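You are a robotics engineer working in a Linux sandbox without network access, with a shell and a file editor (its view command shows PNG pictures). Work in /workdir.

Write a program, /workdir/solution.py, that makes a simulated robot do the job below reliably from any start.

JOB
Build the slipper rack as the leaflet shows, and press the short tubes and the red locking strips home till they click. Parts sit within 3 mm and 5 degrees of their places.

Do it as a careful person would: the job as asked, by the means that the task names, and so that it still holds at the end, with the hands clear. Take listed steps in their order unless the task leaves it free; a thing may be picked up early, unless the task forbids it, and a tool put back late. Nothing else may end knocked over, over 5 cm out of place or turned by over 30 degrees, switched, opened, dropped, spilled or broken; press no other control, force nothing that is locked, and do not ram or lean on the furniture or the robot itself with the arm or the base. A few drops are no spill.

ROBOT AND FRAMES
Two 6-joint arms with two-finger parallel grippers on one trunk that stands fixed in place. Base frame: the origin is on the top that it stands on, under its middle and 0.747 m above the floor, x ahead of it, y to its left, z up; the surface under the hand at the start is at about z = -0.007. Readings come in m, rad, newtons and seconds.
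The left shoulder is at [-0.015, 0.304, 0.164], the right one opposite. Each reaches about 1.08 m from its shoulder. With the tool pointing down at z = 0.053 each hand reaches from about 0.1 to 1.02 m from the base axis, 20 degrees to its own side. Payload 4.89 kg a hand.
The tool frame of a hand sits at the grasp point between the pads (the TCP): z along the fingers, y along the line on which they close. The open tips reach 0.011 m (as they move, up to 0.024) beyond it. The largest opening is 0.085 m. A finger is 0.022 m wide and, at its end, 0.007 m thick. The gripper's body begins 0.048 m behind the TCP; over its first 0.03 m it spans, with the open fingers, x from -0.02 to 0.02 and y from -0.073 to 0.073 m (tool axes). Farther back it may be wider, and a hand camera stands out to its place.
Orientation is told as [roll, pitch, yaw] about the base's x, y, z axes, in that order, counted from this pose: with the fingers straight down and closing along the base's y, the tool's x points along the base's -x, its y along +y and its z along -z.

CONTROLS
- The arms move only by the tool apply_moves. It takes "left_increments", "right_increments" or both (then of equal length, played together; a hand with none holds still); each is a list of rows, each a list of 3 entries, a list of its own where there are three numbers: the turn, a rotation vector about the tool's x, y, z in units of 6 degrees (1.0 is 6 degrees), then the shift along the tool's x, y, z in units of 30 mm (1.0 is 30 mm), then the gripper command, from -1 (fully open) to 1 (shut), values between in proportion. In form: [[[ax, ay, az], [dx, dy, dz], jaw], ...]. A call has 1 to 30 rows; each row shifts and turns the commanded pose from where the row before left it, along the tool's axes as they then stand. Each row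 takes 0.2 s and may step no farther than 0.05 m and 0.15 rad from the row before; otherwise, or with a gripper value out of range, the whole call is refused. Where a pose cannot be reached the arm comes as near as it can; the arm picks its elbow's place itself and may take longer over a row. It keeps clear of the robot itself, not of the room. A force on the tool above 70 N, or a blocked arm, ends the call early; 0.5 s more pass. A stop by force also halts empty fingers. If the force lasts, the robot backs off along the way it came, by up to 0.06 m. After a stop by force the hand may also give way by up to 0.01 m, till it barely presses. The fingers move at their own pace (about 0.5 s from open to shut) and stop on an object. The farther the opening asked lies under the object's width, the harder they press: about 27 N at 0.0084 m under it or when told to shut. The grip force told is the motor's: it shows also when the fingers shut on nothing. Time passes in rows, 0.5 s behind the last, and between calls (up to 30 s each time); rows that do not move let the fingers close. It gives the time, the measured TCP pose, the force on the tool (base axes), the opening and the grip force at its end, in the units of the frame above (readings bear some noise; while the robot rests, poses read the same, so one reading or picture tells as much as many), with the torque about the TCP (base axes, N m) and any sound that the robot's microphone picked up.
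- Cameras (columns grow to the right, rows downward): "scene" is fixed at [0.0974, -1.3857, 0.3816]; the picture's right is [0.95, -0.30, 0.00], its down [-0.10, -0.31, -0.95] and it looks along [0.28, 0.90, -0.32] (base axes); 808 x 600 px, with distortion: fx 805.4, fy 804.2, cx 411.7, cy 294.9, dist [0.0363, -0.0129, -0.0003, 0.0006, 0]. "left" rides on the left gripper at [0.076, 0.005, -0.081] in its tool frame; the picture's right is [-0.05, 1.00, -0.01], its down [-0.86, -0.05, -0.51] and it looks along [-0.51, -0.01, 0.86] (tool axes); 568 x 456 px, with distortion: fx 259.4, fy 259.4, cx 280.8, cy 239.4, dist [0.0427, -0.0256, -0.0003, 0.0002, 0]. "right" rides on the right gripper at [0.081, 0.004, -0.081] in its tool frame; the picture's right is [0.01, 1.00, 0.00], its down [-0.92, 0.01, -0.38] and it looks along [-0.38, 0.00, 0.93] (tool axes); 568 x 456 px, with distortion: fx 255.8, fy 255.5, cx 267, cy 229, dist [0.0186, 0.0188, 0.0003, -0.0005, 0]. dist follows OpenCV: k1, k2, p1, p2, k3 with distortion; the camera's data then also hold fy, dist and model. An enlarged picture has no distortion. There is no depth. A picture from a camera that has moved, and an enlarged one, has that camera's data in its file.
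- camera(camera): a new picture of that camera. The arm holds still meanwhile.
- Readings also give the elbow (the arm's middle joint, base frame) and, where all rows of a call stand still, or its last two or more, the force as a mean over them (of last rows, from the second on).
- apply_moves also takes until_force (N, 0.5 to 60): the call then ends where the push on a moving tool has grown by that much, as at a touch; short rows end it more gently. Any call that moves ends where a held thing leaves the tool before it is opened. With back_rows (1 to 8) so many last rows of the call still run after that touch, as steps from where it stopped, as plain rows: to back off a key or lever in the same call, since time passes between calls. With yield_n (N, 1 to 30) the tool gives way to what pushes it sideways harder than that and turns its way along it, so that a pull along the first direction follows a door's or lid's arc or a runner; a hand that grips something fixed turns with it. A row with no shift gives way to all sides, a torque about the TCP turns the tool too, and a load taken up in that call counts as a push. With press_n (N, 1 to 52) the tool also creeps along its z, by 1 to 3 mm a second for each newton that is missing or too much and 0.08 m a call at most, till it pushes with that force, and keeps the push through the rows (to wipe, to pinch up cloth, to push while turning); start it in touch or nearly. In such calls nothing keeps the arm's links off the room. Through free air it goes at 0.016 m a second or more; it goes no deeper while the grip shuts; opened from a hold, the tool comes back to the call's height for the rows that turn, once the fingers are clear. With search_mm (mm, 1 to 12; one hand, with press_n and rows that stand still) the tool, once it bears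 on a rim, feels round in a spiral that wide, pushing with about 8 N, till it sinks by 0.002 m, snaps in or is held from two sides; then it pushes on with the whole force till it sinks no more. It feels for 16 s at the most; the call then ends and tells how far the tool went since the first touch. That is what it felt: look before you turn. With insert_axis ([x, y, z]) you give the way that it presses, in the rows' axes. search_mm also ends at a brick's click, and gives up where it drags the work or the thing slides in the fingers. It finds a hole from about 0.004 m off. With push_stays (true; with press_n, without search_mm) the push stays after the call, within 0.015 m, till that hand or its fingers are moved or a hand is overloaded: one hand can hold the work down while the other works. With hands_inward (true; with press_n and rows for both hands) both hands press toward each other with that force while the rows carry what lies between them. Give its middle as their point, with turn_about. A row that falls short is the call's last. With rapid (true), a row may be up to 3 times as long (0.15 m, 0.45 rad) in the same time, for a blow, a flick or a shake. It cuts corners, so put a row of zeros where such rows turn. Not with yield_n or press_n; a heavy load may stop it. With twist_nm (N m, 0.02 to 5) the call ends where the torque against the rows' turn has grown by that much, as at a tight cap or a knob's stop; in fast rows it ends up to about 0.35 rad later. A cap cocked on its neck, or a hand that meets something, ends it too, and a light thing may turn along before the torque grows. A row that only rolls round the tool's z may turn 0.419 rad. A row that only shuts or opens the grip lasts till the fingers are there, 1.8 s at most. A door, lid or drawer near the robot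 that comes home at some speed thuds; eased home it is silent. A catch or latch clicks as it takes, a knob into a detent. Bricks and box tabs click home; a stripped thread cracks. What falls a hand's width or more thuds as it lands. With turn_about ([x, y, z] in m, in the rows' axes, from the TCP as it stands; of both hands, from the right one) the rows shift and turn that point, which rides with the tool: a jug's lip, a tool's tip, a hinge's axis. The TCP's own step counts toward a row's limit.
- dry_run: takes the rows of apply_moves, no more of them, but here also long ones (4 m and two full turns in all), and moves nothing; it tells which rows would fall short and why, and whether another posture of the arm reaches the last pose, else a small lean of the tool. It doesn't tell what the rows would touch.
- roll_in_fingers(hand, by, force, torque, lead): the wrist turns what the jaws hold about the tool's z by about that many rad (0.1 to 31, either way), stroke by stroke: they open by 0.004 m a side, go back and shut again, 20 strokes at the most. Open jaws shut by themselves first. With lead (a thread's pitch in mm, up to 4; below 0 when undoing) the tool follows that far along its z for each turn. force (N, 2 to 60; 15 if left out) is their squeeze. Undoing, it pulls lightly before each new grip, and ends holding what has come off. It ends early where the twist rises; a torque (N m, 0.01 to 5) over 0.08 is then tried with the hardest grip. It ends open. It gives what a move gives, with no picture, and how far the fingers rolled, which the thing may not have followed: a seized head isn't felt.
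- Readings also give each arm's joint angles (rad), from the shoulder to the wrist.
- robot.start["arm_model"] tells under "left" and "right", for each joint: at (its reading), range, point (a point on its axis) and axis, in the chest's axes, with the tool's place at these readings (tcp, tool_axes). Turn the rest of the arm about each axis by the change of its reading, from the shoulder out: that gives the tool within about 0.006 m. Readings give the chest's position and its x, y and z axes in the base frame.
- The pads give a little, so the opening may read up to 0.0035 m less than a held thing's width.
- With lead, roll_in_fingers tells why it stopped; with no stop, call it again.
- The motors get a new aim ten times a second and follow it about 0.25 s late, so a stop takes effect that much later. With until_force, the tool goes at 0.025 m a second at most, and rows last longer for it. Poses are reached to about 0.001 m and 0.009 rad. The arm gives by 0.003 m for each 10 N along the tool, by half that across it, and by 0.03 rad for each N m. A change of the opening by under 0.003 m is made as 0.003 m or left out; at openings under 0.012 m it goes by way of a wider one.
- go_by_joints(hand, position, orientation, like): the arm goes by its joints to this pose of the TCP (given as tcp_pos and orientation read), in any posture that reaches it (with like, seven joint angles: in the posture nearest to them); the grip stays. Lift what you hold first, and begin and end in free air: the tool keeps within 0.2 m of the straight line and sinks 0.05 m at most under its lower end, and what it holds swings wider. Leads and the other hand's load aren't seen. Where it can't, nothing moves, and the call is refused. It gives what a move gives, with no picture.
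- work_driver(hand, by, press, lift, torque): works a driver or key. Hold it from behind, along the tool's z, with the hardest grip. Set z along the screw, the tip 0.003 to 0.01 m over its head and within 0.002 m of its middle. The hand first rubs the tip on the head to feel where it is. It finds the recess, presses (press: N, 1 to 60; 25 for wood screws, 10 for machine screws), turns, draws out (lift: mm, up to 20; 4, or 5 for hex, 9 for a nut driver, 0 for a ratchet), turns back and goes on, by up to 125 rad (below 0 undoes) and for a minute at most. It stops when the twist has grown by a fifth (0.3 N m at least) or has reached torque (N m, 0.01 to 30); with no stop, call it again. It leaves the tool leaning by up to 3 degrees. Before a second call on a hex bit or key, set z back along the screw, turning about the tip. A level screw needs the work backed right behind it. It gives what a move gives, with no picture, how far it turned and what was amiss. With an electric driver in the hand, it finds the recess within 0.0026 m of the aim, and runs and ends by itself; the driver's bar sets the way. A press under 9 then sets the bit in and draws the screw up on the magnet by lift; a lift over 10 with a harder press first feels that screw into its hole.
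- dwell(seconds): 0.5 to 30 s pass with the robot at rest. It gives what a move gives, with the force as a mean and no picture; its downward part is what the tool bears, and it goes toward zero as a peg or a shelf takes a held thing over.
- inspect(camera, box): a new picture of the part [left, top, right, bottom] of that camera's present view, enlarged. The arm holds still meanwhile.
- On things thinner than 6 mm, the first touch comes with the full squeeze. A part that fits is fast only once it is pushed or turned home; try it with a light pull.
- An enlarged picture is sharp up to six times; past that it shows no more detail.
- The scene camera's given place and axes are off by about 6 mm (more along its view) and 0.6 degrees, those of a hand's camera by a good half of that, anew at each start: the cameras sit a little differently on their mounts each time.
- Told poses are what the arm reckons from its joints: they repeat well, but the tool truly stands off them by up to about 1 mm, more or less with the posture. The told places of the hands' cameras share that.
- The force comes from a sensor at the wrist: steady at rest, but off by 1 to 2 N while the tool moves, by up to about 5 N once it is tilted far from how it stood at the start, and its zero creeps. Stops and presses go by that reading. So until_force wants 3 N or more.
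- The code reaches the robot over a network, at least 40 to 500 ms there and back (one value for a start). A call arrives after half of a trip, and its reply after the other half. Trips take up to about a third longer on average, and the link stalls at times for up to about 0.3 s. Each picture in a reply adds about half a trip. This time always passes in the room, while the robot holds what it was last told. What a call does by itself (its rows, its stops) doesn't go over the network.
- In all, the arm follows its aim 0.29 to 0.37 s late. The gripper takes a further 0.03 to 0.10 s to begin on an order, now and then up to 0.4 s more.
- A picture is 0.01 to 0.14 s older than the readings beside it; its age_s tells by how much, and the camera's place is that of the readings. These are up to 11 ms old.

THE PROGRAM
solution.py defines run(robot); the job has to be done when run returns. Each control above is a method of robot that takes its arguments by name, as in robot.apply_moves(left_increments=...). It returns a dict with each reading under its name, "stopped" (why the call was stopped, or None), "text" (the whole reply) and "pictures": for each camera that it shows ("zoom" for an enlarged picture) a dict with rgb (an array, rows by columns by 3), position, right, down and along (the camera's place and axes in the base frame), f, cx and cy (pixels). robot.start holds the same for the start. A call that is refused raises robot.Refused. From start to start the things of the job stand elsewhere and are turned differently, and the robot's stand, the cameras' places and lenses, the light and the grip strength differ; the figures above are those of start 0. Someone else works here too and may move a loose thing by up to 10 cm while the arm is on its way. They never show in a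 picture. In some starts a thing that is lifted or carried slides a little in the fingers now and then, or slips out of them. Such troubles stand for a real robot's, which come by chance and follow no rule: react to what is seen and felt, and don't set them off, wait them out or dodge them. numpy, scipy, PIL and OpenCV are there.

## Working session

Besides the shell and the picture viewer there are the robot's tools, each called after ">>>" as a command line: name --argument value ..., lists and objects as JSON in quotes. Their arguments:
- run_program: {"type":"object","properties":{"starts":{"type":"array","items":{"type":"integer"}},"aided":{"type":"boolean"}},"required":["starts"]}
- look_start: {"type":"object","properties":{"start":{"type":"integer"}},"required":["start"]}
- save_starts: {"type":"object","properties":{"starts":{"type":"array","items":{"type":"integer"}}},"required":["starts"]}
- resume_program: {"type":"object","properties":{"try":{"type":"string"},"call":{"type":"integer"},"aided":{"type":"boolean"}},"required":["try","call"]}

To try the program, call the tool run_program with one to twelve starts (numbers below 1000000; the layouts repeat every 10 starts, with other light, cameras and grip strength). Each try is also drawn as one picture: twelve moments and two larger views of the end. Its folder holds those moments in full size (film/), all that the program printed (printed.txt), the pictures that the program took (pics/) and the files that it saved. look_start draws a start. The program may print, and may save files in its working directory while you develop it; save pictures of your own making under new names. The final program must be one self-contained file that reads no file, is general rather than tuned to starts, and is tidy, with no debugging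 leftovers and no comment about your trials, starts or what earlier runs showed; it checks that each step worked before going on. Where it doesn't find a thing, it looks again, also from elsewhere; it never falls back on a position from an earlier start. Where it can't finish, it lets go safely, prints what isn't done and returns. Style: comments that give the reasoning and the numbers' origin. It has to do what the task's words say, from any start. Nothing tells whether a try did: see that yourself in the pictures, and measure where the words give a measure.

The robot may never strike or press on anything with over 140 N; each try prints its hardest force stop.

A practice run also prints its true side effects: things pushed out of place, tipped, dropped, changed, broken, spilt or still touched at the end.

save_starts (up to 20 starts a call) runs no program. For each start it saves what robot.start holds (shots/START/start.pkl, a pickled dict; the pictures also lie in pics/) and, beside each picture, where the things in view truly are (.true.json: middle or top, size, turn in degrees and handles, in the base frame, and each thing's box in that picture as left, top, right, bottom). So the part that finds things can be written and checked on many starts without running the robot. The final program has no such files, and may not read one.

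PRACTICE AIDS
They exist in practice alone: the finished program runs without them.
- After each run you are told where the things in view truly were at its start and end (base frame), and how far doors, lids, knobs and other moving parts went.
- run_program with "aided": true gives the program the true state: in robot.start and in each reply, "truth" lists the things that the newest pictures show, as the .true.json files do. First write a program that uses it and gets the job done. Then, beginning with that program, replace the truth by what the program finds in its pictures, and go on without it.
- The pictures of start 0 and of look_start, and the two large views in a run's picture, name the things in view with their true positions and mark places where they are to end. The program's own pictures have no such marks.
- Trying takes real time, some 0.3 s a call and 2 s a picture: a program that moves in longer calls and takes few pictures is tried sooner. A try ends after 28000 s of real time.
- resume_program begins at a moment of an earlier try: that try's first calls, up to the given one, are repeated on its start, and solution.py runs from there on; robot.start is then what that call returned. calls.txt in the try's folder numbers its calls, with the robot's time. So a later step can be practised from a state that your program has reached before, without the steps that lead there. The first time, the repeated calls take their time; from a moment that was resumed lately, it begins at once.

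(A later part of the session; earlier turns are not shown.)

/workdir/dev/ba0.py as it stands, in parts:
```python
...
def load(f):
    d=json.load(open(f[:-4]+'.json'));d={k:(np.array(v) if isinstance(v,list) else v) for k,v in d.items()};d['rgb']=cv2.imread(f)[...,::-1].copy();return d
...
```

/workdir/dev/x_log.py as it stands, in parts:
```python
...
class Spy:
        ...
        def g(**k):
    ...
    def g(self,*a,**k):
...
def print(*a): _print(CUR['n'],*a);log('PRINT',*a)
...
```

```bash
cd /workdir; python3 - <<'EOF'
import glob,json,cv2,numpy as np
F=sorted(glob.glob('runs/028_start106/pics/*.png'),key=lambda g:int(g.split('/')[-1].split('_')[0]))
C=[l.split() for l in open('runs/028_start106/calls.txt') if 'camera' in l or 'inspect' in l]
F=F[3:]
print(len(F),len(C))
print(' '.join('%d:%s%s(%d,%d,%d)'%(i,c[0],'z'*('zoom' in f),*np.multiply(json.load(open(f[:-4]+'.json'))['position'],100)) for i,(f,c) in enumerate(zip(F,C)) if 260<int(c[0])<400 and 'zoom' not in f))
EOF
```

```text
169 169
58:261(35,-47,28) 60:266(35,-47,32) 62:272(24,5,18) 63:278(28,-1,43) 65:282(39,12,43) 67:286(40,-8,43) 69:290(33,-2,37) 71:294(45,9,37) 73:298(45,-8,37) 75:305(51,0,18) 76:312(32,-47,28) 78:317(33,-38,43) 80:321(45,-25,43) 82:325(45,-45,43) 84:330(30,-52,28) 86:334(31,-53,28) 88:339(31,-54,31) 90:351(31,-23,32) 91:358(26,-42,43) 93:362(38,-28,43) 95:366(38,-49,43) 97:370(32,-35,37) 99:374(44,-23,37) 101:378(44,-40,37) 103:382(37,-44,37) 105:386(49,-32,37) 107:390(49,-49,37) 109:394(26,-45,37) 111:398(38,-33,37)
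```

```bash
cd /workdir && ls && wc -l dev/p*.py solution.py tmp/solution_028.py
```

```text
dev
pics
runs
shots
solution.py
start0
tmp
   327 dev/p1.py
   414 dev/p2.py
   108 dev/p3.py
   114 dev/p3b.py
   564 dev/p4.py
  1620 solution.py
  1527 tmp/solution_028.py
  4674 total
```

```bash
cd /workdir && cat dev/p4.py
```

```text
# ------------------------------------------------------------------------- looking and travelling

CRUISE = 0.26   # hand and load travel above this; the tallest things on the bench are bottles of 0.23

# How far each of the six coordinates of a pose is in doubt.
ON_BENCH = (0.01, 0.01, 0, 0, 0, 0.05)
ASKEW = (0.01, 0.01, 0.0007, 0.003, 0.003, 0.05)       # also by the arm's own error in its present posture
FALLEN = (0.01, 0.01, 0.004, 0.05, 0.05, 0.05)
IN_HAND = (0.005, 0.0005, 0.005, 0.002, 0.05, 0.003)   # the pads leave a part free in their plane only
ENDWISE = (0.005, 0.0005, 0.0003, 0, 0.002, 0.003)     # one view of a level tube doesn't tell its height
IN_RACK = (0.002, 0.002, 0.002, 0.02, 0.02, 0.02)


class Workplace:
    """Keeps track of the things on the bench, and takes the right hand safely among them."""

    def __init__(self, robot):
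        self.robot, self.arm = robot, Arm(robot.start)
        self.hand = Hand(robot, "right", self.arm.correct)
        self.things, self.base, self.floor = [], None, -0.007
        self.load = self.hold = None   # the part in the hand, and the tool's pose in its frame

    def every(self, kind):
        return [thing for thing in self.things if thing.kind == kind]

    def besides(self, *left_out):
        return [thing for thing in self.things if thing not in left_out]

    def move(self, thing, pose):
        """Notes a thing's new pose; what stands in it has moved along."""
        for other in self.things:
            if other.on is thing:
                other.pose = pose @ inv(thing.pose) @ other.pose
        thing.pose = pose

    def load_balls(self):
        return self.load.at(inv(self.hold)).balls() if self.load else np.zeros((0, 4))

    def room(self, poses, touched=None, droop=0.0):
        opening = self.hand.opening or self.hand.read("grip_width")
        return self.arm.room(poses, opening, self.besides(self.load, touched), self.floor,
                             self.load_balls() + (0, 0, 0, droop))

    def route(self, start, goal):
        """The path up, across and down with the most room, the lower and shorter if it has enough."""
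        balls = np.vstack([hand_balls(self.hand.opening), self.load_balls()])
        lifts = [self.floor + CRUISE - (apply(pose, balls[:, :3])[:, 2] - balls[:, 3]).min() for pose in (start, goal)]
        options = []
        for extra, bow in itertools.product((0, 0.06, 0.12), (0, 0.08, 0.16)):
            first, last = (raised(pose, max(lift + extra, 0)) for pose, lift in zip((start, goal), lifts))
            stances = np.linspace(*self.arm.stances([first, last]), 40)
            stances[:, 1] += bow * np.sin(np.linspace(0, np.pi, 40))   # swings a long load wide of the arm
            across = list(self.arm.poses(stances))
            # A long part that turns in the fingers hangs up to 2 cm lower.
            options.append((self.room(across, droop=0.02), line(start, first) + across + line(last, goal)))
            if options[-1][0] > COMFORT:
                break
        return max(options, key=lambda option: round(option[0], 3))[1]

    def travel(self, goal):
        """Takes the hand to a pose if there is a free way. Gives whether there was."""
        start = self.hand.aim
        near = length((goal - start)[:2, 3]) < 0.1 and length(offset(start, goal)[3:]) < 0.6
        path = line(start, goal)
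        if not near or self.room(path) < 0.9 * min(self.room([start, goal]), COMFORT):
            path = self.route(start, goal)
        if self.room(path) < min(0, self.room([start]) - 0.001) or not self.hand.reaches(path):
            return False
        self.hand.follow(path, 0.03 if self.load else 0.04)
        if length(self.hand.read("wrist_force")) > 2 * TOUCH:   # it leans on something that wasn't seen
            self.hand.follow(path[::-1], 0.03)
            return False
        return True

    def view_of(self, picture):
        return View(picture, self.hand.read("grip_width"), self.arm)

    def look(self):
        return self.view_of(self.robot.camera(camera="right")["pictures"]["right"])

    def enlarged(self, view, points):
        """A sharper view of that part of the present view in which the points lie."""
        pixels, size = view.project(points), np.array(view.light.shape[::-1])
        half = size * min(((np.ptp(pixels, axis=0) + 60) / size).max(), 1) / 2
        middle = np.clip((pixels.min(0) + pixels.max(0)) / 2, half, size - half)
        box = [int(value) for value in (*middle - half, *middle + half)]
        picture = self.robot.inspect(camera="right", box=box)["pictures"]["zoom"]
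        # It comes with a colour cast of its own.
        gains = view.rgb[box[1]:box[3], box[0]:box[2]].mean((0, 1)) / np.mean(picture["rgb"], (0, 1))
        return self.view_of({**picture, "rgb": picture["rgb"] * gains})

    def look_at(self, spot, height, yaw=0.0, slant=0.0):
        """A view of a spot (x, y) on the bench in a list, empty if the hand can't get there. The spot
        comes to lie a little above the picture's middle, clear of the fingers."""
        tilt = np.arctan2(-self.arm.camera[0, 2], self.arm.camera[2, 2]) - 0.17
        for outward, higher in ((0, 0), (0.06, 0.03), (-0.08, 0.03), (0.14, 0.06)):
            eye = [*spot[:2], self.floor] + (height + higher) * (Z - np.tan(slant) * turn(Z, yaw)[:3, 0])
            pose = (flat(*eye + outward * X, yaw) @ turn(Y, tilt - slant) @ DOWN @ shift(*-self.arm.camera[:3, 3]))
            if self.room([pose]) > 0 and self.travel(pose):
                return [self.look()]
        return []

    def track(self, thing, views, freedom=ON_BENCH):
        """Refits a thing near where it was. Gives whether it is there."""
        bars = [bar for bar in self.every("bar") if bar.on is thing]
        if thing is self.base:
            self.move(thing, flat(*thing.pose[:2, 3], self.floor, yaw_of(thing.pose)))
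            freedom = ASKEW
        freedom = (np.reshape(freedom, (2, 3)) @ np.abs(thing.pose[:3, :3])).ravel()   # into the thing's own axes
        best, best_pose = 0.55, None
        for step in (shift(), shift(0.004), shift(-0.004), shift(0, 0.004), shift(0, -0.004)):
            trial = thing.at(step @ thing.pose)
            share = fit(views, trial, freedom, self.besides(thing, thing.on, *bars), (0.005, 0.003, 0.002, 0.001),
                        [bar.at(step @ bar.pose) for bar in bars]).max()
            if share > best + 0.03:
                best, best_pose = share, trial.pose
            if share > 0.9:
                break
        if best_pose is not None:
            self.move(thing, best_pose)
        return best_pose is not None

    def sightings(self, thing, views, window, yaws, count):
        """Things like this one on the bench within the window that are none of the others, the plainest first."""
        found = []
        for _, pose in scan(views, thing, window, yaws, count):
            trial = thing.at(pose)
            share = fit(views, trial, ON_BENCH, (), (0.008, 0.005, 0.003, 0.002, 0.001)).max()
            if share > 0.6:
                found.append((share + scores(views, trial, trial.pose[None], 0)[0], trial))
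        known = [other for other in self.every(thing.kind) if other is not thing]
        fresh = []
        for _, trial in sorted(found, key=lambda pair: -pair[0]):
            if gaps(trial.pose[None, :3, 3], 0, known + fresh)[0] > 0.004:
                fresh.append(trial)
        return fresh

    def views_round(self, spot, points, height):
        """Enlarged views of the points around a spot from up to three sides, as a fallen part's height
        has to be told by parallax. They are taken between the shoulder, which would hide it, and the wall."""
        x, y = np.clip(spot[0] - 0.05, 0.2, 0.38), spot[1] - 0.05
        return [self.enlarged(view, points) for outward, slant in ((0, 0), (0.12, 0.3), (0.12, -0.15))
                for view in self.look_at((x + outward, y), height, -np.pi / 2, slant)]

    def likeness(self, trial, views, others):
        """Fits a part that may have fallen. Gives how well it suits the views, from 0 to about 1.7."""
        marks = []
        for channel in dict.fromkeys((trial.channel, CHANNEL.get(trial.kind, "red"))):
            seen = trial.at(trial.pose, channel)
            reaches = (0.008, 0.005, 0.003, 0.002, 0.001)[2 * (channel == "steel"):]   # gleams mislead from afar
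            marks.append(fit(views, seen, FALLEN, others, reaches).mean() + scores(views, seen, seen.pose[None], 0)[0])
            if marks[-1] == max(marks):
                trial.pose = seen.pose
        # Slats, rails and the other parts have the same straight edges, but it can't lie inside them.
        middle = np.linspace(*seen.ends(), 9)
        inside = np.median(gaps(middle, 0, [other for other in others if other.kind != "clutter"])) < 0.003
        sunk = middle[:, 2].min() < self.floor + 0.001
        return 0 if inside or sunk else np.quantile(marks, 0.7)

    def find_part(self, part, views, window, guesses):
        """Finds a part at one of the guessed poses, or lying any way within the window; the likeliest
        places get a closer look. Gives whether it did."""
        others = self.besides(part)
        lying = (part.at(shift(z=self.floor + RODS[part.kind][1] * part.scale), "grey") if part.kind in RODS
                 else part.at(shift(z=self.floor)))
        found = scan(views[:1], lying, window, spread(np.pi if part.kind == "bar" else 1.6, 0.02), 24)
        if part.kind == "post":   # it may lean in its hole, or stand on the bench or on something near by
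            foot = shift(POST_HALF * part.scale)
            leans = inv(foot) @ nudges(0, 0, 0, 0, spread(0.22, 0.02), spread(0.22, 0.02)) @ foot
            steps = nudges(spread(0.105, 0.003), spread(0.105, 0.003), (-0.012, -0.005, 0.015, 0.021, 0.027), 0, 0, 0)
            guesses = [best_of(views, part, poses[gaps(poses[:, :3, 3], 0, others) > 0.004], 1.0)
                       for pose in guesses for poses in (pose @ leans, steps @ pose)
                       if gaps(poses[:, :3, 3], 0, others).max() > 0.004]
        trials = [part.at(pose) for pose in guesses] + [lying.at(propped(views, lying.at(pose))) for _, pose in found]
        marks = np.array([self.likeness(trial, views, others) for trial in trials])
        for trial in [trials[i] for i in np.argsort(-marks)[:3] if marks[i] > 0.7]:
            close = self.views_round(trial.pose[:2, 3], trial.ends(), 0.38)
            if len(close) > 1 and self.likeness(trial, close, others) > 1.12:
                part.pose, part.on = trial.pose, None
                if np.abs(part.ends() - lying.ends())[:, 2].max() < 0.004:
                    part.pose = flat(*part.pose[:2, 3], 0, yaw_of(part.pose)) @ lying.pose
                return True
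        return False

    def find_shifted(self, thing, views, window):
        """Finds a thing that stands on the bench as before, within the window. Gives whether it did."""
        for found in self.sightings(thing, views, window, spread(0.8, 0.025), 4)[:1]:
            self.move(thing, found.pose)
        return self.track(thing, views)

    def locate(self, thing, spot=None, guesses=()):
        """Looks for a thing that isn't where it was, from three sides and then farther afield: someone
        may have moved it by 10 cm, or it has fallen and rolled. Its neighbours may have been knocked."""
        spot = thing.pose[:2, 3] if spot is None else spot
        for step in ((0, 0), (-0.1, 0.25), (-0.1, -0.25), (0.15, 0.1), (0.15, -0.1), (-0.18, 0), (0, 0.5), (0, -0.5)):
            x, y = np.clip(spot + step, (0.12, -1.05), (0.5, 0.08))   # short of wall and left hand
            half = 0.12 + length(thing.ends()[0] - thing.pose[:3, 3])
            corners = np.array([(x + a * half, y + b * half, self.floor) for a, b in CORNERS])
            views = self.views_round((x, y), corners, 0.44)
            if len(views) < 2:
                continue
            window = (x - 0.18, x + 0.18, y - 0.18, y + 0.18)
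            for other in self.besides(thing, self.load):
                if (not other.on and other.kind in BULK and length(other.pose[:2, 3] - (x, y)) < 0.16
                        and not self.track(other, views)):
                    self.find_shifted(other, views, window)
            if (self.find_part(thing, views, window, [thing.pose, *guesses]) if thing.kind in ENGAGEMENT
                    else self.find_shifted(thing, views, window)):
                return
        raise Missing(f"a {thing.kind} was not found")

    def take_stock(self, views):
        """Finds everything else in the views, once the base is known. Gives whether all is there."""
        k, (x, y) = self.base.scale, self.base.pose[:2, 3]
        self.things, bench = [self.base], (0.05, 0.6, -1.05, 0.15)
        for view in views:
            view.place()
        for kind, number, window, turns in (("holder", 1, bench, 1.6), ("rest", 1, bench, 1.6),
                                            ("bar", 2, bench, np.pi), ("strip", 2, bench, 1.6),
                                            ("leaflet", 1, (x + 0.11, x + 0.35, y - 0.3, y + 0.3), 0.4)):
            found = self.sightings(Thing(kind, shift(z=self.floor), k), views, window, spread(turns, 0.025), 8)[:number]
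            self.things += found
        for holder in self.every("holder"):
            self.things += [Thing("post", holder.pose @ shift(i * HOLDER_PITCH * k, 0, (HOLDER_FLOOR + POST_HALF) * k)
                                  @ UPRIGHT, k, holder) for i in (-1.5, -0.5, 0.5, 1.5)]
        for rest in self.every("rest"):
            self.things += [Thing("tube", rest.pose @ shift(0, i * REST_PITCH * k, REST_TOP * k), k, rest)
                            for i in range(-2, 3)]
        return len(self.things) == 17

    def calibrate(self, views, height_doubt):
        """Fits the base, the kit's scale, the bench's height and the errors of arm and camera to views
        of the base. Gives whether they all agree."""
        base, (x, y), told_aim = self.base, self.base.pose[:2, 3], self.arm.correct([self.hand.aim], -1)
        window = (x - 0.05, x + 0.05, y - 0.05, y + 0.05)   # at first they differ by up to a slat's width
        self.arm.zeros, self.arm.mount = np.zeros(4), np.eye(4)
        for view in views:
            view.place()
        for _ in range(2):
            seen_at = [scan([view], base, window, spread(0.08, 0.02))[0][1] for view in views]
            shares = fit(views, base, (0.02, 0.02, height_doubt, 0, 0, 0.1), self.every("post"),
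                         (0.008, 0.008, 0.005, 0.003, 0.002, 0.001, 0.001), seen_at=seen_at)
            if shares.min() > 0.6:
                break
        self.floor, self.hand.aim = base.pose[2, 3], self.arm.correct(told_aim, 1)[0]
        return shares.min() > 0.6

    def survey(self):
        """Finds the kit, and learns the camera's errors from views of the base from many sides."""
        self.hand.go(raised(self.hand.aim, max(0.36 - self.hand.aim[2, 3], 0)))
< truncated lines 253-281 >
    def __init__(self, robot):
        super().__init__(robot)
        self.site, self.leeway = None, LEAFLET_PUSH   # where to build, and how far the leaflet may still go
        self.picked_from = None                       # where the last part was picked up
        self.fallen = None                            # a part that is astray, and the spot where it fell

    def push_leaflet(self, distance):
        """Pushes the leaflet back with both finger tips, low down so that it doesn't tip. They ride up
        its slope as they go, so as not to wedge it against the bench."""
        leaflet, hand = self.every("leaflet")[0], self.hand
        back, (inward, _, upward) = leaflet.pose[:3, 0], (leaflet.pose @ LEAFLET_FACE)[:3, :3].T
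        hand.open_to(0.085)
        for height, tilt in itertools.product((0.045, 0.06, 0.08), (0, 0.2)):
            touch = (leaflet.pose @ shift(height * np.tan(LEAFLET_LEAN), 0, height) @ turn(Y, tilt) @ DOWN
                     @ shift(0.011, 0, -0.011))   # the open tips' corner
            start, end = shift(*-0.008 * back) @ touch, shift(*distance * (back + 0.5 * upward)) @ touch
            if self.room(line(start, end), leaflet) > 0.01 and self.travel(raised(start, 0.03)):
                if not hand.feel([start], TOUCH):
                    hand.feel([end], 2 * TOUCH)
                    moved = (hand.pose - touch)[:3, 3] @ inward / (back @ inward)
                    self.move(leaflet, leaflet.pose @ shift(moved))
                    self.leeway -= max(moved, 0)
                hand.go(raised(hand.aim, 0.04))
                return

    def make_room(self):
        """Slides the base out of the shoulder housing's sweep."""
        base, hand, leaflet = self.base, self.hand, self.every("leaflet")[0]
        for attempt in range(7):
            loose = [thing for thing in self.besides(base, leaflet) if thing.on is not base]
            leeway = self.leeway if self.leeway > 0.004 and attempt < 3 else 0
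            site, push = choose_site(base, leaflet, leeway, loose, self.arm.shoulder)
            if push:
                self.push_leaflet(push)
                continue
            if length(base.ends() - base.at(site).ends()).max() > 0.004:
                self.grip(base, site)
                hand.feel([site @ inv(base.pose) @ hand.aim], 2 * TOUCH)
                self.release()
                if not self.track(base, [self.look()]):
                    self.locate(base)
            if length(base.ends() - base.at(site).ends()).max() < 0.005:
                self.site = site
                return
        raise Trouble("the base didn't slide")

    def plan(self, part, goal):
        """The easiest grasp that the controller agrees to: the hold, and the turns of part and goal that suit it."""
        verdicts = {}
        for _, hold, start, end in grasps(self.arm, part, goal, self.besides(part), self.floor)[:40]:
            for pose in (start @ hold, end @ hold):
                if pose.tobytes() not in verdicts:
                    verdicts[pose.tobytes()] = self.hand.reaches(self.route(self.hand.aim, pose))
                if not verdicts[pose.tobytes()]:
                    break
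            else:
                return hold, inv(part.pose) @ start, inv(goal) @ end
        raise Trouble(f"no grasp of a {part.kind} is within reach")

    def grip(self, part, goal):
        """Shuts the fingers on a part so that it can be taken to the goal. Gives the turn of the goal
        that suits the hold."""
        hand = self.hand
        hold, same, suited = self.plan(part, goal)
        hand.opening = approach_width(part)
        above = raised(part.pose @ same @ hold, CLEAR)
        if not self.travel(above):
            raise Trouble(f"there is no way to a {part.kind}")
        view = self.look()
        # Steel shows faint edges, so a tube is placed by the stand that it is in, or else by several views.
        sought = part.on or part
        if sought.kind in RODS or self.track(sought, [view]):
            grasp, sought = part.pose @ same @ hold @ inv(view.tool) @ hand.aim, part
            if (not hand.feel([raised(grasp, CLEAR - 0.008), grasp], TOUCH)
                    and abs(hand.open_to(0) - WIDTH[part.kind] * part.scale) < 0.004):
                part.pose, part.on = part.pose @ same, None
                # The pads centre and align the part, but leave it as it lay within their plane.
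                self.hold = hold @ nudge(offset(part.pose @ hold, hand.pose) * [1, 0, 1, 0, 1, 0])
                self.load, self.picked_from, hand.holds = part, part.pose, True
                return suited
            hand.open_to(approach_width(part))
            hand.go(above)
        self.locate(sought)
        raise Trouble(f"a {part.kind} was not where it had been")

    def release(self):
        hand, part = self.hand, self.load
        self.move(part, hand.pose @ inv(self.hold))
        self.load, hand.holds = None, False
        hand.open_to(approach_width(part))
        hand.go(raised(hand.aim, CLEAR), 0.02)

    def free_hand(self):
        """After a step that went wrong: puts the part back where it came from, or finds where it fell."""
        part, hand = self.load, self.hand
        if part and (part is self.base or hand.clicked):
            self.release()
        elif part and hand.holds:
            hand.go(raised(hand.aim, 0.03), 0.015)
            self.travel(raised(self.picked_from @ self.hold, 0.04))
            hand.feel([raised(hand.aim, self.floor - hand.aim[2, 3])], TOUCH)
            self.release()
        elif part:   # till it is found, the arm keeps clear of where it most likely is
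            self.load, self.fallen, part.pose = None, (part, hand.pose[:2, 3]), self.picked_from
        if self.fallen:
            self.locate(*self.fallen, [self.base.pose @ self.open_places()[0].pose])
            self.fallen = None

    def lay_out(self, post, goal):
        """Lays a fallen post across the base's slats, where the hand has room to take it at a slant."""
        height = (SLAT_TOP + POST_R) * post.scale
        for pose in self.base.pose @ nudges((0, -0.02, 0.02), (0, -0.06, 0.06), height, 0, 0, (1, -1, 0.5, -0.5, 0)):
            if grasps(self.arm, post.at(pose), goal, self.besides(post), self.floor):
                self.picked_from = pose @ self.grip(post, pose)
                self.free_hand()
                self.locate(post)
                return

    def gauge(self, part, view):
        """Measures a part that is, or just was, in the fingers, in which it may have slid."""
        if part.kind in RODS:
            ends = sorted(part.ends(), key=lambda end: length(end - view.eye))
            freedom, span = (IN_HAND, 1) if part.kind == "post" else (ENDWISE, 0.17)
            view = self.enlarged(view, ends[0] + np.outer((-0.04, span), ends[1] - ends[0]))
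            for _ in range(2):
                place_by_ends(view, part, freedom)
                share = fit([view], part, freedom, (), (0.002, 0.0015, 0.001, 0.0005))[0]
        else:
            slides = nudges(spread(0.016, 0.002), 0, spread(0.012, 0.002), 0, spread(0.2, 0.04), 0)
            slid = part.at(best_of([view], part, part.pose @ slides, 2.0))
            share, slid_share = (fit([view], trial, IN_HAND)[0] for trial in (part, slid))
            if slid_share > share:
                part.pose, share = slid.pose, slid_share
        return share > 0.5

    def height_over(self, goal):
        """How far the hand is above where it would be with its load at the goal."""
        return (self.hand.pose - goal @ self.hold)[2, 3]

    def lower_tube(self, goal, grip):
        """A long tube has under 1 mm of play at each end. So its far end goes in first, a little short
        of the notch's wall; then it is drawn toward that wall till the near end drops in too."""
        hand, k = self.hand, self.load.scale
        goal = goal @ (roll := turn(X, -np.arctan2(goal[2, 1], goal[2, 2])))
        grip, lift = inv(roll) @ grip, NOTCH_DEPTH * k + 0.002
        slanted = shift(z=lift / 2) @ turn(Y, lift / (2 * TUBE_HALF * k))
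        path = [goal @ shift(-0.003, 0, lift) @ slanted @ grip, goal @ shift(-0.003) @ slanted @ grip]
        for inward in np.arange(0, 0.005, 0.001):
            hand.feel(path + [goal @ shift(inward) @ slanted @ grip, goal @ shift(inward, 0, -0.005) @ grip],
                      TOUCH, 0.003)
            if self.height_over(goal @ inv(roll)) < SEATED:
                return
            hand.go(raised(hand.aim, 0.004), rest=0)
            path = []

    def set_in(self, slot):
        """Lowers the load into its place, told in the base's frame."""
        part, hand, base = self.load, self.hand, self.base
        engagement = ENGAGEMENT[part.kind] * part.scale
        for attempt in range(7):
            if not self.travel(raised(base.pose @ slot @ self.hold, engagement + HOVER)):
                raise Trouble(f"there is no way to the place of a {part.kind}")
            view = self.look()
            part.pose = view.tool @ inv(self.hold)
            if self.gauge(part, view):
                self.hold = inv(part.pose) @ view.tool
            part.pose = view.tool @ inv(self.hold)
            if not self.track(base, [view]):
                self.locate(base)
                continue
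            goal, grip = base.pose @ slot, inv(part.pose) @ hand.aim
            error = offset(part.pose, raised(goal, engagement + HOVER))
            if length(error[:3]) + 0.1 * length(error[3:]) > 0.007 + 0.001 * attempt:
                continue
            if part.kind == "tube":
                self.lower_tube(goal, grip)
            else:
                hand.feel([raised(goal, height) @ grip for height in (engagement + 0.01, -0.006)], TOUCH, 0.003)
            if hand.clicked or self.height_over(goal) < SEATED:
                return
            hand.go(raised(goal, engagement + 0.01) @ grip, 0.01, 0)
        raise Trouble(f"a {part.kind} didn't go in")

    def check_seat(self, part, slot):
        """Looks at a part that has been let go: it has to lie in its place."""
        base, view = self.base, self.look()
        self.track(base, [view])
        place = part.at(base.pose @ slot)
        part.pose = place.pose
        if part.kind == "tube":   # an end that is 2 mm out leaves the other lying on the notch's wall
            fits = not self.gauge(part, view) or abs(offset(place.pose, part.pose)[0]) < 0.0023
        else:
            fits = self.track(part, [view], IN_RACK) and length(part.ends() - place.ends()).max() < SEATED
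        if not fits:
            raise Trouble(f"a {part.kind} doesn't lie in its place")

    def press_on(self, spot):
        """Presses on a spot with the tips of the shut fingers."""
        hand = self.hand
        yaw = np.arctan2(-hand.aim[0, 1], hand.aim[1, 1])
        hand.open_to(0)
        for tilt, spin in itertools.product((0, 0.2, -0.2, 0.4, -0.4), sorted(spread(np.pi, np.pi / 8), key=abs)):
            touch = flat(*spot, yaw + spin) @ DOWN @ turn(Y, tilt) @ shift(z=-TIP)
            if self.room([raised(touch, 0.01)]) > 0 and self.travel(raised(touch, 0.02)):
                hand.feel([raised(touch, -0.005)], TOUCH, 0.003)
                hand.press()
                hand.go(raised(touch, 0.04))
                return

    def build_in(self, part, slot):
        """Takes a part to its place, told in the base's frame, and presses it home if it has to click."""
        hand, base = self.hand, self.base
        if not hand.clicked:
            if (part.kind == "post" and abs(part.pose[2, 0]) < 0.7
                    and not grasps(self.arm, part, base.pose @ slot, self.besides(part), self.floor)):
                self.lay_out(part, base.pose @ slot)
            slot = slot @ self.grip(part, base.pose @ slot)
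            hand.go(raised(hand.aim, 0.045), 0.015, rest=0)
            self.set_in(slot)
            if part.kind == "post":   # the grip passes on 25 to 30 N before it slips
                hand.press()
            self.release()
        if not hand.clicked and part.kind != "post":
            self.check_seat(part, slot)
        part.pose = base.pose @ slot
        if part.kind in ("post", "strip"):
            top = part.pose[:3, 3] + (POST_HALF if part.kind == "post" else STRIP_TOP) * part.scale * Z
            for along in (0, 0) if part.kind == "post" else (0, SOCKET_X, -SOCKET_X, 0):
                if not hand.clicked:
                    self.press_on(top + along * part.scale * part.pose[:3, 0])
            if not hand.clicked:
                raise Trouble(f"a {part.kind} didn't click")
        part.on, hand.clicked = base, False

    def open_places(self):
        """The places that no part is built into yet, in building order and in the base's frame."""
        return rack_parts(self.base.at(np.eye(4)))[sum(thing.on is self.base for thing in self.things):]

    def build(self):
        self.survey()
        for place in self.open_places():
            tried = []
            for tries_left in range(7, -1, -1):
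                try:
                    self.free_hand()
                    astray = self.site is None or length(offset(self.site, self.base.pose)[:3]) > 0.015
                    if astray and tries_left > 4:   # if it can't be slid, it may yet do where it stands
                        self.make_room()
                    # A stray part comes first, as it may be in the way; one that failed thrice, last.
                    part = min((thing for thing in self.every(place.kind) if thing.on is not self.base),
                               key=lambda thing: (tried.count(thing) // 3, thing not in tried, bool(thing.on)))
                    tried.append(part)
                    self.build_in(part, place.pose)
                    break
                except (Trouble, self.robot.Refused) as trouble:
                    if not tries_left:
                        raise
                    print(f"Trying again: {trouble}.")

    def stand_clear(self):
        if self.hand.holds:
            self.free_hand()
        self.hand.go(raised(self.hand.aim, max(0.36 - self.hand.aim[2, 3], 0)))


def park_left(robot):
    """The left hand starts over the long tubes; it goes up and to its own side."""
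    left = Hand(robot, "left")
    up = raised(left.aim, max(0.38 - left.aim[2, 3], 0))
    left.follow(line(left.aim, up) + line(up, shift(0.42, 0.33, 0.4) @ DOWN))


def run(robot):
    builder = Builder(robot)
    for steps in ((lambda: park_left(robot), builder.build), (builder.stand_clear,)):
        try:
            for step in steps:
                step()
        except Exception as trouble:   # whatever it was, the hand still has to let go and stand clear
            print(f"Giving up: {trouble}.")
    missing = [place.kind for place in builder.open_places()] if builder.base else ["all parts"]
    print(f"Not built in: {', '.join(missing)}." if missing else "The rack is built.")
```

```bash
cd /workdir && cp tmp/solution_028.py solution.py && sed -n 248,284p dev/p4.py && cat dev/p3.py dev/p3b.py
```

```text
        return shares.min() > 0.6

    def survey(self):
        """Finds the kit, and learns the camera's errors from views of the base from many sides."""
        self.hand.go(raised(self.hand.aim, max(0.36 - self.hand.aim[2, 3], 0)))
        for attempt in range(3):
            views = [view for y, yaw in ((-0.98, -1.57), (-0.8, 0), (-0.6, 0), (-0.37, 0), (-0.1, 0))
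                     for view in self.look_at((0.3 + 0.03 * attempt, y + 0.04 * attempt), 0.46, yaw, 0.05)]
            (_, pose), k = max(((scan(views[-2:-1], Thing("base", shift(z=self.floor), k), (0.15, 0.55, -0.6, -0.15),
                                      spread(0.8, 0.03))[0], k) for k in np.arange(0.88, 1.13, 0.03)),
                               key=lambda option: option[0][0])
            self.base = base = Thing("base", pose, k)
            self.calibrate(views[-3:], 0.005)
            self.take_stock(views)
            slanted = [view for yaw, slant in ((1.57, 0.4), (1.57, -0.2), (-1.57, 0.5), (-1.57, -0.2))
                       for view in self.look_at(base.pose[:2, 3] + [0.03, 0], 0.41, yaw, slant)]
            if len(slanted) > 2 and self.calibrate(views[-3:] + slanted, 0.02) and self.take_stock(views):
                slats = apply(base.pose, np.array([[(i * SLAT_PITCH, 0, SLAT_TOP) for i in range(-2, 3)]]) * base.scale)
                self.arm.cast = float(np.median([sample(view.tint, view.project(slats)) for view in slanted]))
                leaflet = self.every("leaflet")[0]
                self.things.append(Clutter(views + slanted, self.besides(leaflet), leaflet, self.arm.shoulder))
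                return
        raise Missing("not all of the kit was found")


# -------------------------------------------------------------------------------------- building

CLEAR = 0.07      # this far over a grasp, the fingers are clear of the part and the camera sees it
HOVER = 0.018     # this far over the mouth of its place, a part is clear of it even if it has slid
SEATED = 0.0035   # a part that has missed its place lies at least 6 mm too high, the pins' height


class Builder(Workplace):
    """Builds the rack, and takes up a step again if it didn't work."""

    def __init__(self, robot):
        super().__init__(robot)

# ---------------------------------------------------------------------------------------- motion

TOUCH = 8    # N; well over the sensor's 2 N of error in motion, well under what makes the grip slip
PRESS = 63   # N; clicks take up to about 49 N, and the arm stops by itself at 70 N


class Trouble(Exception):
    """A step didn't work; the text says how."""


class Missing(Exception):
    """A thing can't be found from anywhere, so it is no use to try again."""


def line(start, end, step=0.01):
    """Poses from start to end in a straight line, turning evenly; a radian counts as 0.3 m."""
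    way = offset(start, end)
    count = int(max(length(way[:3]), 0.3 * length(way[3:])) / step) + 1
    return list(start @ nudge(np.linspace(0, 1, count + 1)[:, None] * way))


class Hand:
    """Sends one hand along poses. Rows count from the commanded pose, so that is kept here."""

    def __init__(self, robot, side, correct=lambda poses, sign: poses):
        self.robot, self.side, self.correct, self.reply = robot, side, correct, robot.start
        self.aim, self.opening = self.pose, self.read("grip_width")
        self.clicked = False   # whether the part that is being built in has been heard to click home
        self.holds = False     # whether a part should be between the fingers

    def read(self, name):
        return np.array(self.reply[f"{self.side}_{name}"])

    @property
    def pose(self):
        return self.correct([tool_pose(self.reply, self.side)], 1)[0]

    def _rows(self, poses):
        jaw = float(np.clip(1 - self.opening / 0.0425, -1, 1))
        told = self.correct([self.aim, *poses], -1)
        ways = [offset(a, b) for a, b in zip(told, told[1:])]
        return {f"{self.side}_increments":
                [[(np.degrees(way[3:]) / 6).tolist(), (way[:3] / 0.03).tolist(), jaw] for way in ways]}

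    def send(self, poses, **options):
        """One row for each pose. Gives whether all of them were run."""
        for first in range(0, len(poses), 30):
            part = poses[first:first + 30]
            self.reply = self.robot.apply_moves(**self._rows(part), **options)
            self.clicked |= any(text.startswith("heard") and ("snap" in text or "click" in text)
                                for text in self.reply["text"].splitlines())
            error = offset(part[-1], self.pose)
            # Even the hardest press bends the arm by less than this.
            arrived = not self.reply["stopped"] and length(error[:3]) < 0.03 and length(error[3:]) < 0.06
            self.aim = part[-1] if arrived else self.pose   # a stop moves the commanded pose to the tool
            if self.holds and self.read("grip_width") < 0.004:   # the thinnest part reads 0.008 at least
                self.holds = False
                raise Trouble("a part slipped out of the fingers")
            if not arrived:
                return False
        return True

    def reaches(self, path):
        """Whether the controller would follow the path without meeting the robot itself."""
        poses = [path[i] for i in np.linspace(0, len(path) - 1, min(len(path), 30)).round().astype(int)]
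        return f"{self.side} hand would fall short" not in self.robot.dry_run(**self._rows(poses))

    def follow(self, path, pace=0.04, rest=2):
        """Runs along a path at pace (m a row), starting and ending softly, then rests some rows."""
        ways = np.array([offset(a, b) for a, b in zip(path, path[1:])])
        marks = np.r_[0, np.cumsum(np.maximum(length(ways[:, :3]), 0.32 * length(ways[:, 3:])) + 1e-9)]
        count = int(marks[-1] / pace) + 4
        speeds = np.minimum(np.minimum(np.arange(count) + 1, count - np.arange(count)), 4)
        places = np.interp(np.cumsum(speeds) / speeds.sum() * marks[-1], marks, np.arange(len(path)))
        legs = np.minimum(places.astype(int), len(ways) - 1)
        poses = [path[leg] @ nudge((place - leg) * ways[leg]) for leg, place in zip(legs, places)]
        if not self.send(poses + [path[-1]] * rest):
            raise Trouble(f"the arm was stopped on its way ({self.reply['stopped']})")
        if rest:   # the tool rests at random around the commanded pose, so this keeps the aim from drifting
            self.aim = self.aim @ nudge(0.4 * offset(self.aim, self.pose))

    def go(self, pose, pace=0.03, rest=2):
        self.follow(line(self.aim, pose), pace, rest)

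    def feel(self, poses, force, step=0.005):
        """Goes straight from pose to pose until the push has grown by the force. Gives whether it has."""
        path = [pose for a, b in zip([self.aim] + poses, poses) for pose in line(a, b, step)[1:]]
        return not self.send(path, until_force=float(force))

    def press(self):
        """Pushes straight down, harder and harder, till something clicks or the hand sinks away, as when
        the grip slips. Then it takes the push off."""
        top = self.pose[2, 3]
        for _ in range(9):
            force = self.read("wrist_force")
            if self.clicked or force[2] > PRESS - 3 or self.pose[2, 3] < top - 0.005:
                break
            # The arm gives by 0.3 mm a newton along the tool, and by half that across it.
            step = shift(*0.00015 * force[:2], -0.0003 * min(PRESS - force[2], 15))
            self.send(line(self.aim, step @ self.aim, 0.002)[1:])
        self.go(raised(self.aim, self.pose[2, 3] - self.aim[2, 3]))

    def open_to(self, opening):
        self.opening = opening
        self.send([self.aim])
        return float(self.read("grip_width"))



# -------------------------------------------------------------------------------------- planning

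COMFORT = 0.02        # more room than this is of no further use
LEAFLET_PUSH = 0.043  # things may end 5 cm from their places
ENGAGEMENT = {"post": SOCKET_TOP - POST_SEAT, "bar": POST_SEAT + 2 * POST_HALF - BAR_SEAT,
              "tube": NOTCH_DEPTH, "strip": PIN}   # how far each part goes into its place


def choose_site(base, leaflet, leeway, things, shoulder):
    """Where to build, and how far the leaflet has to give way for it.

    The shoulder housing should pass the near posts and, if it can be had, the nearest long tube;
    the hand needs room beside the rack over each loose part; and little should be moved."""
    k, (x, y, z) = base.scale, base.pose[:3, 3]
    moves = np.array(list(itertools.product(np.arange(-0.02, 0.15, 0.0025), spread(0.12, 0.005), [0], [0], [0],
                                            spread(0.32, 0.04))))
    poses = nudge(moves + [x, y, z, 0, 0, yaw_of(base.pose)])
    corners = np.array([(a * SOCKET_X, b * SOCKET_Y, 0) for a, b in CORNERS]) * k
    swing = np.linspace(0, np.pi / 2, 24)   # of the housing, from straight ahead to the left
    housing = apply(inv(poses), shoulder + HOUSING_END * np.c_[np.cos(swing), np.sin(swing), 0 * swing])[..., :2]
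    past_posts = length(np.abs(housing) - corners[0, :2]).min(1) - BAR_HALF * k - HOUSING_R
    past_tubes = -housing[..., 0].max(1) - (2 * NOTCH_PITCH + TUBE_R) * k - HOUSING_R
    parts = apply(inv(poses), np.array([thing.pose[:3, 3] for thing in things if thing.kind in ENGAGEMENT]))
    beside = length(np.maximum(np.abs(parts[..., :2]) - corners[0, :2], 0)).min(1)
    worth = (8 * np.minimum(past_posts, 0.012) + 2 * np.minimum(past_posts, COMFORT)
             + 8 * np.minimum(past_tubes, 0.003) + 2 * np.minimum(past_tubes, 0.014)
             + 3 * np.minimum(beside, 0.05) + np.minimum(beside, 0.07)
             - 0.1 * length(moves[:, :2]) - 0.02 * np.abs(moves[:, 5]))
    rim = base.at(np.eye(4)).balls()
    rim = rim[rim[:, 2] < 0.007] + [0, 0, 0.004, 0]
    options = [(value - 0.3 * push, push, pose) for push in (0, leeway / 2, leeway)
               for free in [gaps(apply(poses, corners + 0.008 * Z), SOCKET_R * k,
                                 things + [leaflet.at(leaflet.pose @ shift(push))]).min(1) > 0.005]
               for value, pose in zip(worth[free], poses[free])]
    for _, push, pose in sorted(options, key=lambda option: -option[0]):
        way = np.array(line(base.pose, pose, 0.02)[1:])
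        if gaps(apply(way, rim[:, :3]), rim[:, 3], things + [leaflet.at(leaflet.pose @ shift(push))]).min() > 0.003:
            return pose, push
    return base.pose, 0


def alike(kind):
    """The turns that leave a part as it was."""
    if kind == "post":
        return [flip @ turn(X, angle) for flip in (np.eye(4), HALF_TURN) for angle in np.arange(16) * np.pi / 8]
    if kind == "tube":
        return [flip @ turn(X, angle) for flip in (np.eye(4), HALF_TURN) for angle in spread(0.3, 0.15)]
    return [np.eye(4), HALF_TURN] if kind == "strip" else [np.eye(4)]


def holds(part, goal, floor, camera):
    """The ways to hold a part as it lies: (cost, the tool's pose in the part's frame)."""
    k, height = part.scale, part.pose[2, 3] - floor

    def over(along, tips, tilt):
        """From above, with the lowest corner of the finger tips at a height in the part's frame."""
        return shift(along, 0, tips + TIP * np.cos(tilt) + 0.011 * abs(np.sin(tilt))) @ DOWN @ turn(Y, tilt)

    tilts = spread(0.45, 0.15)
    if part.kind == "post" and abs(part.pose[2, 0]) > 0.7:
        # Both ends stay in the camera's view. In an upright hold it can be pressed home at once.
        return [(cost + 0.2 * bool(tilt), shift(POST_HALF * k - depth) @ UPRIGHT @ turn(Y, tilt))
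                for cost, depth in ((0, 0.026), (0.4, 0.005)) for tilt in tilts]
    if part.kind == "post":   # to stand a lying one up, half of the quarter turn is made at each end of the way
        places, tilts = ([POST_HALF * k - 0.008], (0.6, 0.8, 0.95)) if abs(goal[2, 0]) > 0.7 else ((0, 0.05), tilts)
        return [(cost, over(along, max(0.0015 - height, tips), tilt))
                for cost, tips in ((0, -0.01), (0.3, -0.0055)) for along in places for tilt in tilts]
    if part.kind == "base":   # by a slat; at an outer one the fingers can't wedge between its neighbours
        return [(0.5 * (abs(slat) < 2), shift(slat * SLAT_PITCH * k) @ turn(Z, way) @ over(0, SLAT_TOP * k - 0.007, 0))
                for slat in range(-2, 3) for way in (np.pi / 2, -np.pi / 2)]
    if part.kind == "bar":
        return [(6 * abs(along), flip @ over(along, 0.008, tilt))
                for flip in (np.eye(4), HALF_TURN) for along in (-0.051 * k, -0.017 * k, 0.017 * k) for tilt in tilts]
    if part.kind == "tube":   # beside a rail of the rest
        half, tips, places = TUBE_HALF, max(0.0015 - height, -0.008), ((0, 0.016 - (REST_X - 0.02) * k),
                                                                      (0.25, -0.017 - REST_X * k))
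    else:
        half, tips, places = STRIP_HALF, 0.0015, ((0, 0.078 - STRIP_HALF * k), (0.4, 0.04 - STRIP_HALF * k))
    ways = [(cost, over(along, tips, tilt)) for tilt in tilts for cost, along in places]
    # Tubes and strips show how they sit in the fingers only by an end, so that has to be in view.
    ends = [(inv(hold @ camera) @ shift(-half * k, 0, 0.01))[:3, 3] for _, hold in ways]
    return [way for way, end in zip(ways, ends) if -end[1] / end[2] < 0.77]


def approach_width(part):
    """The opening to come at a part with. Between slats and between tubes there is little to spare."""
    return WIDTH[part.kind] * part.scale + {"base": 0.005, "tube": 0.007}.get(part.kind, 0.01)


def grasps(arm, part, goal, things, floor):
    """The ways to take a part to a goal pose, easiest first: (cost, hold, start, end). The last two
    are the part's pose and the goal, turned so that the hold fits them."""

    def cost(pose, hold, load):
        tool = pose @ hold
        tilt = np.arccos(np.clip(-tool[2, 2], -1, 1))
        if tilt > 1.0:
            return np.inf
        column = [raised(tool, height) for height in (0, 0.02, 0.045, 0.07, 0.1, 0.13, 0.16, 0.2, 0.25)]
        room = arm.room(column, approach_width(part), things, floor)
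        if room > 0 and part.kind != "base":   # which is only slid
            room = min(room, arm.room(column[2:], approach_width(part), things, floor, load))
        return tilt + 2 * (1 - min(room / COMFORT, 1)) ** 3 if room > 0 else np.inf

    ways = []
    for hold_cost, hold in holds(part, goal, floor, arm.camera):
        load = part.at(inv(hold)).balls()
        ends = [sorted(((cost(pose @ same, hold, load), pose @ same) for same in alike(part.kind)),
                       key=lambda end: end[0])[:3] for pose in (part.pose, goal)]
        ways += [(hold_cost + first + second, hold, start, end)
                 for (first, start), (second, end) in itertools.product(*ends) if first + second < np.inf]
    return sorted(ways, key=lambda way: way[0])
```

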